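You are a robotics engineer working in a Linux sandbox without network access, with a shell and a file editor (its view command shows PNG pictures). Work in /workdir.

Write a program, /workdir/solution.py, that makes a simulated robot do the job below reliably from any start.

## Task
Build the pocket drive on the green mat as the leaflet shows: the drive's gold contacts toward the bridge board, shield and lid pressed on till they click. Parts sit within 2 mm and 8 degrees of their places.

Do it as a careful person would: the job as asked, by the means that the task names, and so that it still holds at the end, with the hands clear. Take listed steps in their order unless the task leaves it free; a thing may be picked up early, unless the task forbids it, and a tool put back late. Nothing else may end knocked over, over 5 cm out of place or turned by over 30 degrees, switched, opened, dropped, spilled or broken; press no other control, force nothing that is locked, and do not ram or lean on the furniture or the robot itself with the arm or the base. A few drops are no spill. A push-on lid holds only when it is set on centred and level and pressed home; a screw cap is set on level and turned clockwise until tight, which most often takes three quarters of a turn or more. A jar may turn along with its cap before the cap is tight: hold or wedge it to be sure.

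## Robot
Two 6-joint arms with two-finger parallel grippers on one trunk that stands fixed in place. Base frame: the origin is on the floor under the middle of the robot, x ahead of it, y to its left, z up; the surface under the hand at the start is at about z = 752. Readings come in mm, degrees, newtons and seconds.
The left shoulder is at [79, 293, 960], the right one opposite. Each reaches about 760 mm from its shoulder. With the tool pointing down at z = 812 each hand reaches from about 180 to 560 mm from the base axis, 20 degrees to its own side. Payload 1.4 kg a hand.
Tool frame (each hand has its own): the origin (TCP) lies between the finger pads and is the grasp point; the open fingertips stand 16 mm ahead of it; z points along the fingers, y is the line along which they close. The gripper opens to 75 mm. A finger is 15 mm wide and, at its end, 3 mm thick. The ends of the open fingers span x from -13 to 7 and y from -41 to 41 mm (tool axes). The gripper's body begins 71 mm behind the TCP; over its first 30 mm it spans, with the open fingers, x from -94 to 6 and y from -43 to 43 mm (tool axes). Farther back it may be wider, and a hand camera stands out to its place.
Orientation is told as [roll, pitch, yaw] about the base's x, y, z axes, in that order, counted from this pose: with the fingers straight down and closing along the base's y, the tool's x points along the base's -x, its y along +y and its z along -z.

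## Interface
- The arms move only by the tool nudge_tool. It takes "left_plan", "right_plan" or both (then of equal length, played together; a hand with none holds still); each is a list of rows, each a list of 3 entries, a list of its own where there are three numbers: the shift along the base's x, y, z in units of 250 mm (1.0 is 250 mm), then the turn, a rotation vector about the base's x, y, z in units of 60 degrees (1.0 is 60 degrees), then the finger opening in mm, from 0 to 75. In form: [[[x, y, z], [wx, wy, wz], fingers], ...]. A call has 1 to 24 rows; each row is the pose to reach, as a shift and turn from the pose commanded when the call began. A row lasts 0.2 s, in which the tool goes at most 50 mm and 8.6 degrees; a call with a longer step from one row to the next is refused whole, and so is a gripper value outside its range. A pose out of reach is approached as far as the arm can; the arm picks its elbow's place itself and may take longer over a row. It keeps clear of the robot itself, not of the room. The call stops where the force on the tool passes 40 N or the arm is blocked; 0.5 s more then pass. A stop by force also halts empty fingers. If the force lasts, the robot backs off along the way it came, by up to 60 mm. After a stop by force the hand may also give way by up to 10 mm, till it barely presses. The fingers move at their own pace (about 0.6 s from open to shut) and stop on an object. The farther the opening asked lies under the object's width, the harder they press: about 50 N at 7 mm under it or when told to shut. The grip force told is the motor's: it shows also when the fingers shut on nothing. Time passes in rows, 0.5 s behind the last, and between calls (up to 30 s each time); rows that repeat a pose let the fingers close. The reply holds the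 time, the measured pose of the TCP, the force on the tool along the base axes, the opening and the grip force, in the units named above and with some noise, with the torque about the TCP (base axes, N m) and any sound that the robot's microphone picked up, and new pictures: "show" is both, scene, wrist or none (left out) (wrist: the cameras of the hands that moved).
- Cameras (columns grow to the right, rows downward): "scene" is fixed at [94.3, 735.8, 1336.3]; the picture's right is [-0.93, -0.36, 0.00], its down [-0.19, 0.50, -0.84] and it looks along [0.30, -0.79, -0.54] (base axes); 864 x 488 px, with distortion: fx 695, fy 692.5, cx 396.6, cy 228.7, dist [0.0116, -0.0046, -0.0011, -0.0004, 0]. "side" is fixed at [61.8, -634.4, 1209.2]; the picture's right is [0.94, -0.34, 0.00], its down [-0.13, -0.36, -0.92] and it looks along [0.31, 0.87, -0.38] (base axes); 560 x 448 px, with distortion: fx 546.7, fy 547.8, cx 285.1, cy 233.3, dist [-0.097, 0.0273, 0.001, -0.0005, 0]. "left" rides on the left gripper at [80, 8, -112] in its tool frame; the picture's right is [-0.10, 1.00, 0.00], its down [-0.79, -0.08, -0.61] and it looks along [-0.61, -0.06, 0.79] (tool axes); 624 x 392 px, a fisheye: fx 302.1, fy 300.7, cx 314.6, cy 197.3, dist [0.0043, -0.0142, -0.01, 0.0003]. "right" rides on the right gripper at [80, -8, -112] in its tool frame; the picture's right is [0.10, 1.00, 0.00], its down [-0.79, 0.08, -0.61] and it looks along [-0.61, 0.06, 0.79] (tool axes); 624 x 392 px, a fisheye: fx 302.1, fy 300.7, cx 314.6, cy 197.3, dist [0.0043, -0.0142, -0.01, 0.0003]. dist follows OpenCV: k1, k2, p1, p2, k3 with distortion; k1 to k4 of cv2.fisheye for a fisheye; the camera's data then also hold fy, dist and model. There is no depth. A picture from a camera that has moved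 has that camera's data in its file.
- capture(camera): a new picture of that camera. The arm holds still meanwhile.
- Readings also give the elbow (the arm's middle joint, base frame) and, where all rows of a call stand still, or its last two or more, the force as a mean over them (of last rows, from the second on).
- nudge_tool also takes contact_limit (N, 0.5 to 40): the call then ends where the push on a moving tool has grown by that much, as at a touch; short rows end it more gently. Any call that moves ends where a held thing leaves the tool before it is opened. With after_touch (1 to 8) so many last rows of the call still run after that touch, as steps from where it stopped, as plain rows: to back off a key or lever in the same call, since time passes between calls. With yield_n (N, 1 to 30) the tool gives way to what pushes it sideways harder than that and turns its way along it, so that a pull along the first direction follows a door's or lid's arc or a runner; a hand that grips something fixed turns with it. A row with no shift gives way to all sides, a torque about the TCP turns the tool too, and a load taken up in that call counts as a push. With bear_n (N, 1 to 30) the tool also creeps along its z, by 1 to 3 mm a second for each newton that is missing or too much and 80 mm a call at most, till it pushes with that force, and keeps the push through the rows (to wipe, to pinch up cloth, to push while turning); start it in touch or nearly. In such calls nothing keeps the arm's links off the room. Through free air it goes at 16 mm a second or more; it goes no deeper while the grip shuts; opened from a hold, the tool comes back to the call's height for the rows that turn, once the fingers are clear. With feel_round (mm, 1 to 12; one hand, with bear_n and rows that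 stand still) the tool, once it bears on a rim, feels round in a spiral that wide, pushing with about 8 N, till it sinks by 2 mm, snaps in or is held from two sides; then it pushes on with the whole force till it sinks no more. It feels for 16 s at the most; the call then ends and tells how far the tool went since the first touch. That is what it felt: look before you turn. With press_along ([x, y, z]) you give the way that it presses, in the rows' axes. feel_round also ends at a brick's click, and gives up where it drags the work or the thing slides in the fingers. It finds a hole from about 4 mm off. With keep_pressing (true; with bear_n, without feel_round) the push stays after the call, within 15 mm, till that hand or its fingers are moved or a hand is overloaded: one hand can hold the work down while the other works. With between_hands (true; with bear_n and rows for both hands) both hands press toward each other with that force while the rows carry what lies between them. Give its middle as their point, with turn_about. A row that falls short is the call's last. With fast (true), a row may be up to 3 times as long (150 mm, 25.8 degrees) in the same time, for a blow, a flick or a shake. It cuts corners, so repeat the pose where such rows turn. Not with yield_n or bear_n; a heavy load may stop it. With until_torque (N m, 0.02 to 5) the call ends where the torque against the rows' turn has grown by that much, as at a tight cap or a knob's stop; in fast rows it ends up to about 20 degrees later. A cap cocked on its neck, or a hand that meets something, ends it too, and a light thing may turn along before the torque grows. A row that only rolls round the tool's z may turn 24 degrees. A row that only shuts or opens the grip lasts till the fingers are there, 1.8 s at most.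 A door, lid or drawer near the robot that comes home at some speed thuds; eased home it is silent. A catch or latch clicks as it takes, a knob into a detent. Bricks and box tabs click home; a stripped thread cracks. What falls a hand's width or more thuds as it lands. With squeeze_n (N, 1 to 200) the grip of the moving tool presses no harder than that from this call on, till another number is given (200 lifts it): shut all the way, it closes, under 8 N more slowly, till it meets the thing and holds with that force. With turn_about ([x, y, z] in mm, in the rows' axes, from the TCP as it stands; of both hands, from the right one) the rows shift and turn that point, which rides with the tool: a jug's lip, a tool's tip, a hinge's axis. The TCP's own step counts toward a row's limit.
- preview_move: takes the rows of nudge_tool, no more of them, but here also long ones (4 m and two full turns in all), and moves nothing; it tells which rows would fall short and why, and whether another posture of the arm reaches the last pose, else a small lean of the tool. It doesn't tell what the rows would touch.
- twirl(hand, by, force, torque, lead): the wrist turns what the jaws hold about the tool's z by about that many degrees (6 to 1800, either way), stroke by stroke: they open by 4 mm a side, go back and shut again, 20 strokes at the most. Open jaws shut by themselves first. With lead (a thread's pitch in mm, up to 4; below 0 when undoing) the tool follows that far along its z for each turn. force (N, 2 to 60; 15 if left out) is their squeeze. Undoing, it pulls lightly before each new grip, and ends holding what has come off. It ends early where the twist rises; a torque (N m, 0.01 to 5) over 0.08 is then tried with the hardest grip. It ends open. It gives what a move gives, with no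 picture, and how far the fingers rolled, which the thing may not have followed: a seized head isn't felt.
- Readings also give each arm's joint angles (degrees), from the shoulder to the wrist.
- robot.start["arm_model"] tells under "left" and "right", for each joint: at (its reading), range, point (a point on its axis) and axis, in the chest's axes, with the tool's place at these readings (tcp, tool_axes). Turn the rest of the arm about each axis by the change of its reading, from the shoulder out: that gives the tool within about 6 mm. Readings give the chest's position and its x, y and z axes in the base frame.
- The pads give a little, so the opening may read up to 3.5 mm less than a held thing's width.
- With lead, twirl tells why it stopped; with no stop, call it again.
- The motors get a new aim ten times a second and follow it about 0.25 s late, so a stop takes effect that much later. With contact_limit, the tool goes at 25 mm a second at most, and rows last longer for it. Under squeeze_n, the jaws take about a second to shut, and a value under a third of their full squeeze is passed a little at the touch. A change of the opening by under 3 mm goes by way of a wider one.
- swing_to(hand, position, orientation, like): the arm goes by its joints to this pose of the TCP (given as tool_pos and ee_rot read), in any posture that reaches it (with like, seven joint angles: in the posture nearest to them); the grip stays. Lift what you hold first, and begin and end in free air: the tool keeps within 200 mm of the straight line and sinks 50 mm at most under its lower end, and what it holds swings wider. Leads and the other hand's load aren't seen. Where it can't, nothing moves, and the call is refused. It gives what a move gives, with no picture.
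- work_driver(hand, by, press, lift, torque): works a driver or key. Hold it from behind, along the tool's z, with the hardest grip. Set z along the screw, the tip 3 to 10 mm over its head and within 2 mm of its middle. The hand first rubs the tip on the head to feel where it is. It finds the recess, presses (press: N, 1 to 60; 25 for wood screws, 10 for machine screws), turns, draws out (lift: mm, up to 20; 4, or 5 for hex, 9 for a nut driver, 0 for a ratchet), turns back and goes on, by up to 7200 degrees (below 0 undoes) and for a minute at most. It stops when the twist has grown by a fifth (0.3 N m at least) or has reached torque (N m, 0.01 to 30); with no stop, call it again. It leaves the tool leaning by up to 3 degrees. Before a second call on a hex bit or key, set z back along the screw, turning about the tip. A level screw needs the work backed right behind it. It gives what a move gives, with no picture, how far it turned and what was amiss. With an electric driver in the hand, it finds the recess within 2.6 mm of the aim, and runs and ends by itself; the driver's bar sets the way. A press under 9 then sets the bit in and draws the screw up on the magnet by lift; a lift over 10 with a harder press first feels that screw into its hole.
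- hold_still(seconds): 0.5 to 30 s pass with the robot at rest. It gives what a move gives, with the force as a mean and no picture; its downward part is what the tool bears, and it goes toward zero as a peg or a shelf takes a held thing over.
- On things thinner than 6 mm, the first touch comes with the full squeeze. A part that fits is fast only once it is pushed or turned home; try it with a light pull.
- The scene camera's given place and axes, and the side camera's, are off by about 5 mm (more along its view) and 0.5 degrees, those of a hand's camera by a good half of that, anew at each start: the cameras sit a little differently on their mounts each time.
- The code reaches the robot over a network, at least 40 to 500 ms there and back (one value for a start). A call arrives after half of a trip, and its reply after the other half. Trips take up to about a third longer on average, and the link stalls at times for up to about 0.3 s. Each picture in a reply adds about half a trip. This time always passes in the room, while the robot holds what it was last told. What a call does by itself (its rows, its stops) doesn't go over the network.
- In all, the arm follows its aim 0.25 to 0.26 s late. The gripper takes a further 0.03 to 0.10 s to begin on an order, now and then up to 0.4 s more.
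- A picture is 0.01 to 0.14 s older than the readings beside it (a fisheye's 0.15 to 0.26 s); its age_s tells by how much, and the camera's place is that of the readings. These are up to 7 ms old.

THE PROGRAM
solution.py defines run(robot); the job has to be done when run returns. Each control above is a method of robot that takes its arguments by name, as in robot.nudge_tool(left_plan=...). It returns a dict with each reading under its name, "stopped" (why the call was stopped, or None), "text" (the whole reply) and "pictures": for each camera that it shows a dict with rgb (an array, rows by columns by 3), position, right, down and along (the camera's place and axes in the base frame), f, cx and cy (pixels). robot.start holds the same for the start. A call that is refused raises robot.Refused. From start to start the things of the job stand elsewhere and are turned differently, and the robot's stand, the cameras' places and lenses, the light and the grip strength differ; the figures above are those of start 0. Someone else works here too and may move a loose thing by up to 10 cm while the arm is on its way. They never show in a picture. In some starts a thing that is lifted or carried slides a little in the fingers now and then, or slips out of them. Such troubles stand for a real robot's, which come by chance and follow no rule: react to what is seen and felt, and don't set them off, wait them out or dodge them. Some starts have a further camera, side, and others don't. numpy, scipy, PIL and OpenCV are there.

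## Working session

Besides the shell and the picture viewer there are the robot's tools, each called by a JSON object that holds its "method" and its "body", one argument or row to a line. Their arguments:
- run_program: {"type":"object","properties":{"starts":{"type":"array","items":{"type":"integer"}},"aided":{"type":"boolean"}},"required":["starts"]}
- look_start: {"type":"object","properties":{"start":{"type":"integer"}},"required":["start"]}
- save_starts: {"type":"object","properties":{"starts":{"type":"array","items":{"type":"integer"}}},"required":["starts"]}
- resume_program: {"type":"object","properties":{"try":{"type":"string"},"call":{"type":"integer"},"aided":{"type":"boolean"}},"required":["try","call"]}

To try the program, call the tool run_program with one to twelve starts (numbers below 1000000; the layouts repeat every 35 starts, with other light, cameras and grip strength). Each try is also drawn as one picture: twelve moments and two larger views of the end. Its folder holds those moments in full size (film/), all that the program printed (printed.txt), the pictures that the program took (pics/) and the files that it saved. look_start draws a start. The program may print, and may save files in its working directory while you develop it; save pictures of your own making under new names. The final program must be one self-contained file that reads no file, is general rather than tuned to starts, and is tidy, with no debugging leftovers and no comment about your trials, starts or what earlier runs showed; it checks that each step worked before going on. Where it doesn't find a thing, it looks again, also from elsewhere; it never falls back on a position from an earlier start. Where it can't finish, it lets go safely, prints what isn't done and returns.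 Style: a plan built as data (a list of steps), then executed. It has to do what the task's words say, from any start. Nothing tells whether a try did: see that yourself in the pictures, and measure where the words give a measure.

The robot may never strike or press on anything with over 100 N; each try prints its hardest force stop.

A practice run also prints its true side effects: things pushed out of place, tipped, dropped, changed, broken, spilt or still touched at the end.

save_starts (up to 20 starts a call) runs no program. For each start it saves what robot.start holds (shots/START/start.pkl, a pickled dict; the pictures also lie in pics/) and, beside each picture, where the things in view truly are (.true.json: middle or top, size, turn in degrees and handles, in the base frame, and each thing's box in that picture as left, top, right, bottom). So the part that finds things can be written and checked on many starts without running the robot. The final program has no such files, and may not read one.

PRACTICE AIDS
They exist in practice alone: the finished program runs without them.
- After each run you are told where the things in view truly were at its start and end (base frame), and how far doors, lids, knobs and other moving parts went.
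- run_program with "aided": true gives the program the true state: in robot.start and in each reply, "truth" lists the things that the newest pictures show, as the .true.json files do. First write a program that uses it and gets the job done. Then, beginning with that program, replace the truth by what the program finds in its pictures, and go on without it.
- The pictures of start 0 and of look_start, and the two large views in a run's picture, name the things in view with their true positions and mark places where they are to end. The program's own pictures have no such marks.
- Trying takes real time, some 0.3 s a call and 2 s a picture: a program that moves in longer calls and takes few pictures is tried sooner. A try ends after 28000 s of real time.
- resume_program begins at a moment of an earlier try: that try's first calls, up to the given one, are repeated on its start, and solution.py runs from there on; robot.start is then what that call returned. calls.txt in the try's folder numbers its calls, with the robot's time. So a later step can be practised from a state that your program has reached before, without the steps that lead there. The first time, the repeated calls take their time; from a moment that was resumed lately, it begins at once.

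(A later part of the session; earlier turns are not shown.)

```bash
cd /workdir && ls && wc -l src/*.py && cat build.sh
```

```text
build.sh
dev
pics
runs
shots
solution.py
src
src_v1
src_v2
src_v3
start0
view
    77 src/a_geom.py
    55 src/a_trace.py
   328 src/b_vision.py
   258 src/c_parts.py
   305 src/d_arm.py
   545 src/e_world.py
   321 src/f_plan.py
   599 src/g_job.py
  2488 total
#!/bin/sh
cd /workdir && cat src/[a-z]_*.py > solution.py && python -c "import ast;ast.parse(open('solution.py').read())" && wc -l solution.py
```

```bash
cd /workdir && cat src/a_geom.py src/a_trace.py src/b_vision.py
```

```text
"""Builds the pocket drive: bridge board, shield, four bumpers, drive and lid go onto the lower case half."""
import copy
import dataclasses
import functools
import itertools
import math
import re
from dataclasses import dataclass

import cv2
import numpy as np
from scipy.linalg import block_diag
from scipy.spatial.transform import Rotation

cv2.setNumThreads(1)

# ---------------------------------------------------------------- poses (4 x 4, mm and degrees)

inv = np.linalg.inv
norm = np.linalg.norm


def rot(vector):
    return Rotation.from_rotvec(np.radians(vector)).as_matrix()


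def pose(shift=(0, 0, 0), turn=(0, 0, 0)):
    T = np.eye(4)
    T[:3, :3] = turn if np.ndim(turn) == 2 else rot(turn)
    T[:3, 3] = shift
    return T


def flat(x, y, z, yaw=0.0):
    return pose((x, y, z), (0, 0, yaw))


def from_six(six):
    return pose(six[:3], six[3:])


def to_six(T):
    return np.r_[T[:3, 3], Rotation.from_matrix(T[:3, :3]).as_rotvec(degrees=True)]


def carry(T, points):
    return np.asarray(points, float) @ T[:3, :3].T + T[:3, 3]


def moved(T, shift):
    return pose(T[:3, 3] + shift, T[:3, :3])


def yaw_of(T):
    return math.degrees(math.atan2(T[1, 0] - T[0, 1], T[0, 0] + T[1, 1]))


def tilt_of(T):
    return math.degrees(math.acos(min(1.0, max(-1.0, T[2, 2]))))


def wrap(angle, period=360.0):
    return (angle + period / 2) % period - period / 2


def spread(*sigmas):
    """Information matrix of independent errors with these standard deviations."""
    return np.diag(1.0 / np.square(np.array(sigmas, float)))


def seen_from(T, info):
    """An information matrix on small moves in one frame, for small moves of what has the pose T in that frame."""
    change = np.kron(np.eye(2), T[:3, :3])
    change[:3, 3:] = np.radians(np.cross(T[:3, 3], T[:3, :3].T).T)
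    return change.T @ info @ change




TRACE = {"clock": 0.0, "calls": 0, "fits": 0, "truth": []}


def trace(*items):
    def short(item):
        if isinstance(item, np.ndarray):
            return np.array2string(item, precision=2, suppress_small=True, max_line_width=200)
        if isinstance(item, (list, tuple)):
            return "(" + " ".join(map(short, item)) + ")"
        return f"{item:.2f}" if isinstance(item, (float, np.floating)) else str(item)
    with open("trace.txt", "a") as f:
        f.write(f"{TRACE['calls']} " + " ".join(map(short, items)) + "\n")


def trace_call(arm, aim, reply):
    TRACE["calls"] += 1
    if reply.get("truth"):
        TRACE["truth"] = reply["truth"]
    odd = [line for line in reply["text"].split("\n") if not line.startswith(("left", "right", "clock", "chest", "force stops")) or "reach" in line]
    trace("  .", arm.name[0], reply["clock"], np.r_[arm.hand[:3, 3], yaw_of(arm.hand)].round(1),
          "miss", (arm.read[:3, 3] - aim[:3, 3]).round(1), "F", arm.force, "w", arm.width, reply[arm.name + "_grip_force"],
          "q", np.delete(reply[arm.name + "_joint angles"], 2).round().astype(int), "PIC" * bool(reply["pictures"]), reply["stopped"] or "", *odd)
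    import pickle
    with open("calls.pkl", "ab") as f:
        pickle.dump(dict(call=TRACE["calls"], arm=arm.name, aim=aim, read=arm.read, hand=arm.hand, errors=arm.errors,
                         reply={k: v for k, v in reply.items() if k not in ("pictures", "text")}), f)


def trace_truth(*words):
    case = next((t for t in TRACE["truth"] if t["name"] == "lower case half"), None)
    out = []
    for t in TRACE["truth"]:
        if any(w in t["name"] for w in words) and abs(t["centre"][1]) < 330 and t["name"].split()[0] not in ("parts", "donor", "board", "burnt"):
            text = f"{t['centre'][0]:.0f},{t['centre'][1]:.0f} y{t['yaw']:.0f}"
            if case and t is not case and math.dist(t["centre"][:2], case["centre"][:2]) < 62:
                xy = carry(inv(flat(*case["centre"], case["yaw"])), t["centre"])
                text = f"in {xy[0]:.1f},{xy[1]:.1f} y{wrap(t['yaw'] - case['yaw']):.0f}"
            out.append(f"{t['name'].split()[-1]} {text} t{t['tilt']} z{t['foot_top_z'][0] - 752:.0f}")
    if out:
        trace("    truth", " | ".join(out))


def trace_fit(sight, shape, fit, guess, tag):
    import pickle
    TRACE["fits"] += 1
    if fit is not None and not tag.startswith(("measure", "hunt")):
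        trace(tag, to_six(inv(guess) @ fit.T), fit.misfit, fit.seen)
    with open("fits.pkl", "ab") as f:
        pickle.dump(dict(call=TRACE["calls"], tag=tag, arm=sight.arm.name, blocks=[tuple(vars(b).values()) for b in shape.blocks], guess=guess,
                         T=None if fit is None else fit.T, misfit=fit and fit.misfit, tips=sight.arm.tips, width=sight.arm.width,
                         gain=sight.gain, camera=sight.camera, in_hand=sight.arm.held and sight.arm.held.in_hand,
                         held=sight.arm.held and sight.arm.held.kind.name), f)

# ---------------------------------------------------------------- pictures and model fitting

SIDE_SHADE = 0.42


class View:
    """One picture with its lens and the camera pose that came with it."""

    def __init__(self, picture):
        self.rgb = np.ascontiguousarray(picture["rgb"][..., :3])
        self.height, self.width = self.rgb.shape[:2]
        self.focal = np.array([picture["f"], picture.get("fy", picture["f"])], float)
        self.centre = np.array([picture["cx"], picture["cy"]], float)
        self.dist = np.array(picture.get("dist", np.zeros(5)), float)
        self.fisheye = picture.get("model") == "fisheye"
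        axes = np.column_stack([picture[k] for k in ("right", "down", "along")])
        self.hidden, self.smaller = None, {}
        self.told = pose(picture["position"], Rotation.from_matrix(axes).as_matrix())

    def shrunk(self, factor):
        if factor == 1:
            return self
        if factor not in self.smaller:
            small = self.smaller[factor] = copy.copy(self)
            small.width, small.height = self.width // factor, self.height // factor
            small.rgb = cv2.resize(self.rgb[:small.height * factor, :small.width * factor],
                                   (small.width, small.height), interpolation=cv2.INTER_AREA)
            small.focal, small.centre = self.focal / factor, (self.centre + 0.5) / factor - 0.5
            if self.hidden is not None:
                small.hidden = cv2.resize(self.hidden.astype(np.float32), (small.width, small.height),
                                          interpolation=cv2.INTER_AREA) > 0.2
        return self.smaller[factor]

    def masked(self, hidden):
        """The same picture with these pixels left out of all fits."""
        other = copy.copy(self)
        other.hidden = hidden if self.hidden is None else hidden | self.hidden
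        other.smaller = {}
        return other

    def _bend(self, angle):
        k, a2 = self.dist, angle * angle
        return 1 + a2 * (k[0] + a2 * (k[1] + a2 * (k[2] + a2 * k[3])))

    def _warp(self, xy):
        k1, k2, p1, p2, k3 = self.dist
        x, y = xy[..., 0], xy[..., 1]
        r2 = x * x + y * y
        gain = 1 + r2 * (k1 + r2 * (k2 + r2 * k3))
        return np.stack([x * gain + 2 * p1 * x * y + p2 * (r2 + 2 * x * x),
                         y * gain + 2 * p2 * x * y + p1 * (r2 + 2 * y * y)], -1)

    def project(self, points):
        """Pixels of points given in the camera's frame."""
        xy, z = points[..., :2], points[..., 2]
        if self.fisheye:
            r = np.hypot(xy[..., 0], xy[..., 1]) + 1e-6
            angle = np.minimum(np.arctan2(r, z), 1.4)
            xy = xy * (angle * self._bend(angle) / r)[..., None]
        else:
            xy = self._warp(np.clip(xy / np.maximum(z, 1.0)[..., None], -1.2, 1.2))
        return xy * self.focal + self.centre

    def rays(self, pixels):
        bent = (np.asarray(pixels, float) - self.centre) / self.focal
        if self.fisheye:
            r = np.hypot(bent[..., 0], bent[..., 1]) + 1e-9
            angle = r
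            for _ in range(4):
                angle = r / self._bend(angle)
            return np.concatenate([bent * (np.sin(angle) / r)[..., None], np.cos(angle)[..., None]], -1)
        xy = bent
        for _ in range(5):
            xy = xy + bent - self._warp(xy)
        return np.concatenate([xy, np.ones_like(xy[..., :1])], -1)

    def inside(self, pixels, border=2):
        u, v = pixels[..., 0], pixels[..., 1]
        ok = (u >= border) & (v >= border) & (u < self.width - border) & (v < self.height - border)
        if self.fisheye:
            ok &= np.hypot(u - self.centre[0], v - self.centre[1]) < 0.48 * self.width
        return ok

    def on_plane(self, camera, pixels, height):
        """Where the rays of these pixels meet a level plane."""
        rays = self.rays(pixels) @ camera[:3, :3].T
        return camera[:3, 3] + rays * ((height - camera[2, 3]) / np.minimum(rays[..., 2:], -1e-3))


def rect(x0, x1, y0, y1, radius=0.0):
    x0, x1, y0, y1 = min(x0, x1), max(x0, x1), min(y0, y1), max(y0, y1)
    corners = [(x1 - radius, y1 - radius), (x0 + radius, y1 - radius),
               (x0 + radius, y0 + radius), (x1 - radius, y0 + radius)]
    steps = (0, 30, 60, 90) if radius else (0,)
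    return np.array([(x + radius * math.cos(math.radians(90 * i + a)), y + radius * math.sin(math.radians(90 * i + a)))
                     for i, (x, y) in enumerate(corners) for a in steps])


def disc(x, y, radius):
    angles = np.radians(np.arange(15, 360, 30))
    return np.column_stack([x + radius * np.cos(angles), y + radius * np.sin(angles)])


@dataclass
class Block:
    """An upright prism; `top` tapers it, `hole` makes it a ring. The name's first word is its material."""
    name: str
    outline: np.ndarray
    z0: float
    z1: float
    top: np.ndarray = None
    hole: np.ndarray = None

    def at(self, T):
        """The same block after a level move."""
        outline, top, hole = (None if ring is None else ring @ T[:2, :2].T + T[:2, 3]
                              for ring in (self.outline, self.top, self.hole))
        return Block(self.name, outline, self.z0 + T[2, 3], self.z1 + T[2, 3], top, hole)


class Shape:
    """Blocks cut into level slices, so that drawing from the bottom up hides what has to be hidden."""

    def __init__(self, blocks):
        self.blocks = blocks
        self.names = ["ground"]
        faces = []
        levels = sorted({round(z, 3) for b in blocks for z in (b.z0, b.z1)})
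        for block in blocks:
            top = block.outline if block.top is None else block.top
            rings = [(block.outline, top)] + ([] if block.hole is None else [(block.hole[::-1],) * 2])
            cuts = [z for z in levels if block.z0 - 1e-3 <= z <= block.z1 + 1e-3]
            for low, high in zip(cuts, cuts[1:]):
                for foot, head in rings:
                    under, over = (self._ring(foot + (head - foot) * (z - block.z0) / (block.z1 - block.z0), z)
                                   for z in (low, high))
                    for i in range(len(foot)):
                        quad = np.array([under[i - 1], under[i], over[i], over[i - 1]])
                        normal = np.cross(quad[1] - quad[0], quad[3] - quad[0])
                        side = round(math.atan2(normal[1], normal[0]) / (math.pi / 2)) % 4
                        faces.append(([quad], normal / norm(normal), high, f"{block.name.split()[0]} side {side}"))
            faces.append(([self._ring(head, block.z1) for _, head in rings], np.array([0, 0, 1.0]),
                          block.z1 + 0.002, f"{block.name} top"))
        self.names += sorted({f[3] for f in faces})
        self.label = np.array([self.names.index(f[3]) for f in faces] + [0])
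        stuffs = sorted({name.split()[0] for name in self.names})
        self.shading = np.array([[(SIDE_SHADE if "side" in name else 1.0) * (name.split()[0] == stuff)
                                  for stuff in stuffs] for name in self.names], np.float32)
        self.normal = np.array([f[1] for f in faces])
        self.middle = np.array([f[0][0].mean(0) for f in faces])
        self.rank = np.array([f[2] for f in faces])
        self.span = np.array([(f[0][0][:, 2].min(), f[0][0][:, 2].max()) for f in faces])
        points, self.loops, count = [], [], 0
        for face in faces:
            self.loops.append([])
            for loop in face[0]:
                points.append(self._dense(loop))
                self.loops[-1].append(slice(count, count + len(points[-1])))
                count += len(points[-1])
        self.points = np.vstack(points)

    @staticmethod
    def _ring(outline, z):
        return np.column_stack([outline, np.full(len(outline), z)])

    @staticmethod
    def _dense(loop):
        return np.vstack([np.linspace(a, b, int(norm(b - a) / 9) + 1, endpoint=False)
                          for a, b in zip(loop, np.roll(loop, -1, 0))])

    def draw(self, view, T, box, zoom):
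        """Numbers of the faces in drawing order for each sample of the box, and that order."""
        eye = inv(T)[:3, 3] - self.middle
        front = np.flatnonzero((eye * self.normal).sum(1) > 0)
        order = front[np.lexsort((-norm(eye[front], axis=1), self.rank[front]))]
        pixels = (view.project(carry(T, self.points)) - box[:2] + 0.5) * zoom - 0.5
        fixed = np.round(pixels * 16).astype(np.int32)
        canvas = np.zeros((box[3] * zoom, box[2] * zoom), np.uint16)
        for number, face in enumerate(order, 1):
            cv2.fillPoly(canvas, [fixed[s] for s in self.loops[face]], number, cv2.LINE_8, 4)
        return canvas, np.r_[-1, order]

    def cover(self, view, T, grow=0):
        canvas, _ = self.draw(view, T, np.array([0, 0, view.width, view.height]), 1)
        return cv2.dilate((canvas > 0).astype(np.uint8), np.ones((2 * grow + 1,) * 2, np.uint8)) > 0


@dataclass
class Fit:
    T: np.ndarray
    info: np.ndarray
    misfit: float = 1.0
    seen: float = 0.0
    colours: dict = None
    explained: float = 0.0


def compare(view, shape, T, blur, merge, tile, sharp):
    """Draws the shape with the face colours that suit the picture best, and gives the misfit and its slope."""
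    pixels = view.project(carry(T, shape.points))
    share = view.inside(pixels).mean()
    pad = 3 + 2 * blur
    low = np.maximum(pixels.min(0) - pad, 0).astype(int)
    size = (np.minimum(pixels.max(0) + pad, (view.width, view.height)) - low).astype(int) + 1
    if share < 0.15 or size.min() < 6:
        return None
    tiles = np.maximum(np.round(size / tile), 1).astype(int)
    edge = -(-size // tiles)
    w, h = edge * tiles
    box = np.r_[low, w, h]
    zoom = 4 if w * h > 6000 or merge else 6
    canvas, order = shape.draw(view, T, box, zoom)
    used, compact = np.unique(shape.label[order], return_inverse=True)
    cells = (np.arange(h * zoom)[:, None] // zoom * w + np.arange(w * zoom) // zoom) * len(used)
    cover = np.bincount((cells + compact[canvas]).ravel(), minlength=w * h * len(used))
    cover = cover.reshape(h, w, -1).astype(np.float32) / zoom ** 2
    if len(used) < 2:
        return None
    shading = shape.shading[used]
    shading = shading[:, shading.any(0)]
    if merge:
        cover, shading = cover @ shading, np.eye(shading.shape[1], dtype=np.float32)
    cover = cv2.GaussianBlur(cover, (0, 0), math.hypot(blur, sharp))

    u, v = np.meshgrid(np.arange(w) + low[0], np.arange(h) + low[1])
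    valid = view.inside(np.dstack([u, v]))
    u, v = np.minimum(u, view.width - 1), np.minimum(v, view.height - 1)
    if view.hidden is not None:
        valid &= ~view.hidden[v, u]
    mass = cv2.GaussianBlur(valid.astype(np.float32), (0, 0), blur)
    image = cv2.GaussianBlur(view.rgb[v, u] * valid[..., None].astype(np.float32), (0, 0), blur)
    image /= np.maximum(mass, 1e-3)[..., None]
    du, dv = (cv2.Sobel(cover, -1, i, 1 - i, ksize=1, scale=0.5) for i in (1, 0))
    near = np.einsum("ijk,ijk->ij", du, du) + np.einsum("ijk,ijk->ij", dv, dv) > (0.012 / (blur + 1)) ** 2
    weight = near * valid * np.clip(2 * mass - 1, 0, 1)
    if weight.sum() < 40:
        return None

    # Each pixel moves with the point of the uppermost face around it.
    uppermost = cv2.dilate(canvas[zoom // 2::zoom, zoom // 2::zoom], np.ones((5, 5), np.uint8))
    face = order[uppermost][near]
    eye = inv(T)
    rays = view.rays(np.column_stack([u[near], v[near]])) @ eye[:3, :3].T
    slant = np.minimum((rays * shape.normal[face]).sum(1), -1e-4)
    z = eye[2, 3] + rays[:, 2] * ((shape.middle[face] - eye[:3, 3]) * shape.normal[face]).sum(1) / slant
    z = np.where(face < 0, shape.span.mean(), np.clip(z, *shape.span[face].T))
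    points = eye[:3, 3] + rays * ((z - eye[2, 3]) / np.minimum(rays[:, 2], -1e-3))[:, None]
    seen_at = carry(T, points)
    origin = view.project(seen_at)
    shifts = np.stack([view.project(seen_at + 0.01 * T[:3, k]) - origin for k in range(3)], 1) * 100
    flow = np.zeros((h, w, 2, 6), np.float32)
    flow[near] = np.concatenate([shifts.transpose(0, 2, 1),
                                 np.radians(np.cross(points[:, None], shifts.transpose(0, 2, 1)))], -1)

    def split(a):
        a = a.reshape(tiles[1], edge[1], tiles[0], edge[0], -1).transpose(0, 2, 1, 3, 4)
        return a.reshape(tiles.prod(), edge.prod(), -1)

    busy = split(weight).sum((1, 2)) > 3
    A, du, dv, image, flow, base = (split(a)[busy].astype(np.float32) for a in (cover, du, dv, image, flow, weight))
    weight = base
    ridge, slack = (np.eye(n, dtype=np.float32) for n in shading.shape)
    for _ in range(2):
        Aw = (A * weight).transpose(0, 2, 1)
        gram, pull = Aw @ A, Aw @ image
        mean = (image * weight).sum((0, 1)) / weight.sum()
        shaded = shading @ np.linalg.solve(shading.T @ gram.sum(0) @ shading + 0.1 * slack,
                                           shading.T @ pull.sum(0) + 0.1 * mean)
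        overall = np.linalg.solve(gram.sum(0) + ridge, pull.sum(0) + shaded)
        colours = np.linalg.solve(gram + 3 * ridge, pull + 3 * overall)
        rest = image - A @ colours
        scatter = (rest * weight).reshape(-1, 3).T @ rest.reshape(-1, 3) / weight.sum()
        white = np.linalg.cholesky(inv(scatter + np.eye(3) * (1 + 0.03 * np.trace(scatter)))).astype(np.float32)
        weight = base / (1 + np.square(rest @ white).sum(-1, keepdims=True) / 8)
    colours, odd = colours @ white, rest @ white
    slope = -((du @ colours)[..., None] * flow[:, :, None, :6] + (dv @ colours)[..., None] * flow[:, :, None, 6:])
    slope = slope.reshape(len(A), -1, 18)
    slope -= A @ np.linalg.solve(gram + 3 * ridge, Aw @ slope)
    slope = slope.reshape(-1, 6)
    scaled = slope * np.repeat(weight.ravel(), 3)[:, None] / (12 * (blur ** 2 + sharp ** 2))
    plain = image - (image * base).sum(1, keepdims=True) / base.sum(1, keepdims=True)
    fit = Fit(T, (scaled.T @ slope).astype(float),
              misfit=float(np.sqrt((rest ** 2 * base).sum() / (plain ** 2 * base).sum())),
              seen=float(share * base.sum() / near.sum()),
              colours={} if merge else {shape.names[k]: (c, float(n)) for k, c, n in zip(used, overall, (A * base).sum((0, 1)))},
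              explained=float(((plain ** 2 - rest ** 2) * base).sum()))
    return fit, (scaled.T @ odd.ravel()).astype(float)


def refine(view, shape, guess, prior, reach=2, tile=24, start=None, fine=True, steps=8):
    """Pose of the shape in the camera's frame.

    `prior` tells how firmly the guess holds, in the shape's axes; `reach` is how many pixels it may be off.
    """
    T, fit = guess if start is None else start, None
    stages = [(k, 1.0, True) for k in (8, 4, 2, 1) if 2 * k <= reach] + [(1, 0.6, False)] * fine
    for factor, blur, merge in stages:
        small = view.shrunk(factor)
        for _ in range(steps):
            result = compare(small, shape, T, blur, merge, 2 * tile if merge else tile, 0.4 + 0.5 / factor)
            if result is None:
                if factor == 1:
                    return None
                break
            fit, pull = result
            step = np.linalg.solve(fit.info + prior, pull - prior @ to_six(inv(guess) @ T))
            change = np.abs(small.project(carry(T @ from_six(step), shape.points[::7]))
                            - small.project(carry(T, shape.points[::7]))).max()
            T = T @ from_six(step * min(1.0, 2.5 / max(change, 1e-6)))
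            if change < (0.3 if merge else 0.1):
                break
    fit.T = T
    return fit


def refine_twice(view, shape, guess, prior, reach, start=None):
    """As `refine`. A fit that comes out much nearer or farther than the guess has to beat one from the guessed depth."""
    fit = refine(view, shape, guess, prior, reach, start=start)
    if fit is None:
        return None
    off, eye, top = inv(guess) @ fit.T, inv(guess)[:3, 3], shape.span.max()
    ray = carry(off, (0, 0, top)) - eye
    if abs(ray[2] + eye[2] - top) < 0.02 * eye[2]:
        return fit
    spot = eye + ray * (top - eye[2]) / ray[2]
    other = refine(view, shape, guess, prior, 4, start=guess @ flat(*spot[:2], 0, yaw_of(off)))
    return other if other is not None and other.misfit < fit.misfit else fit
```

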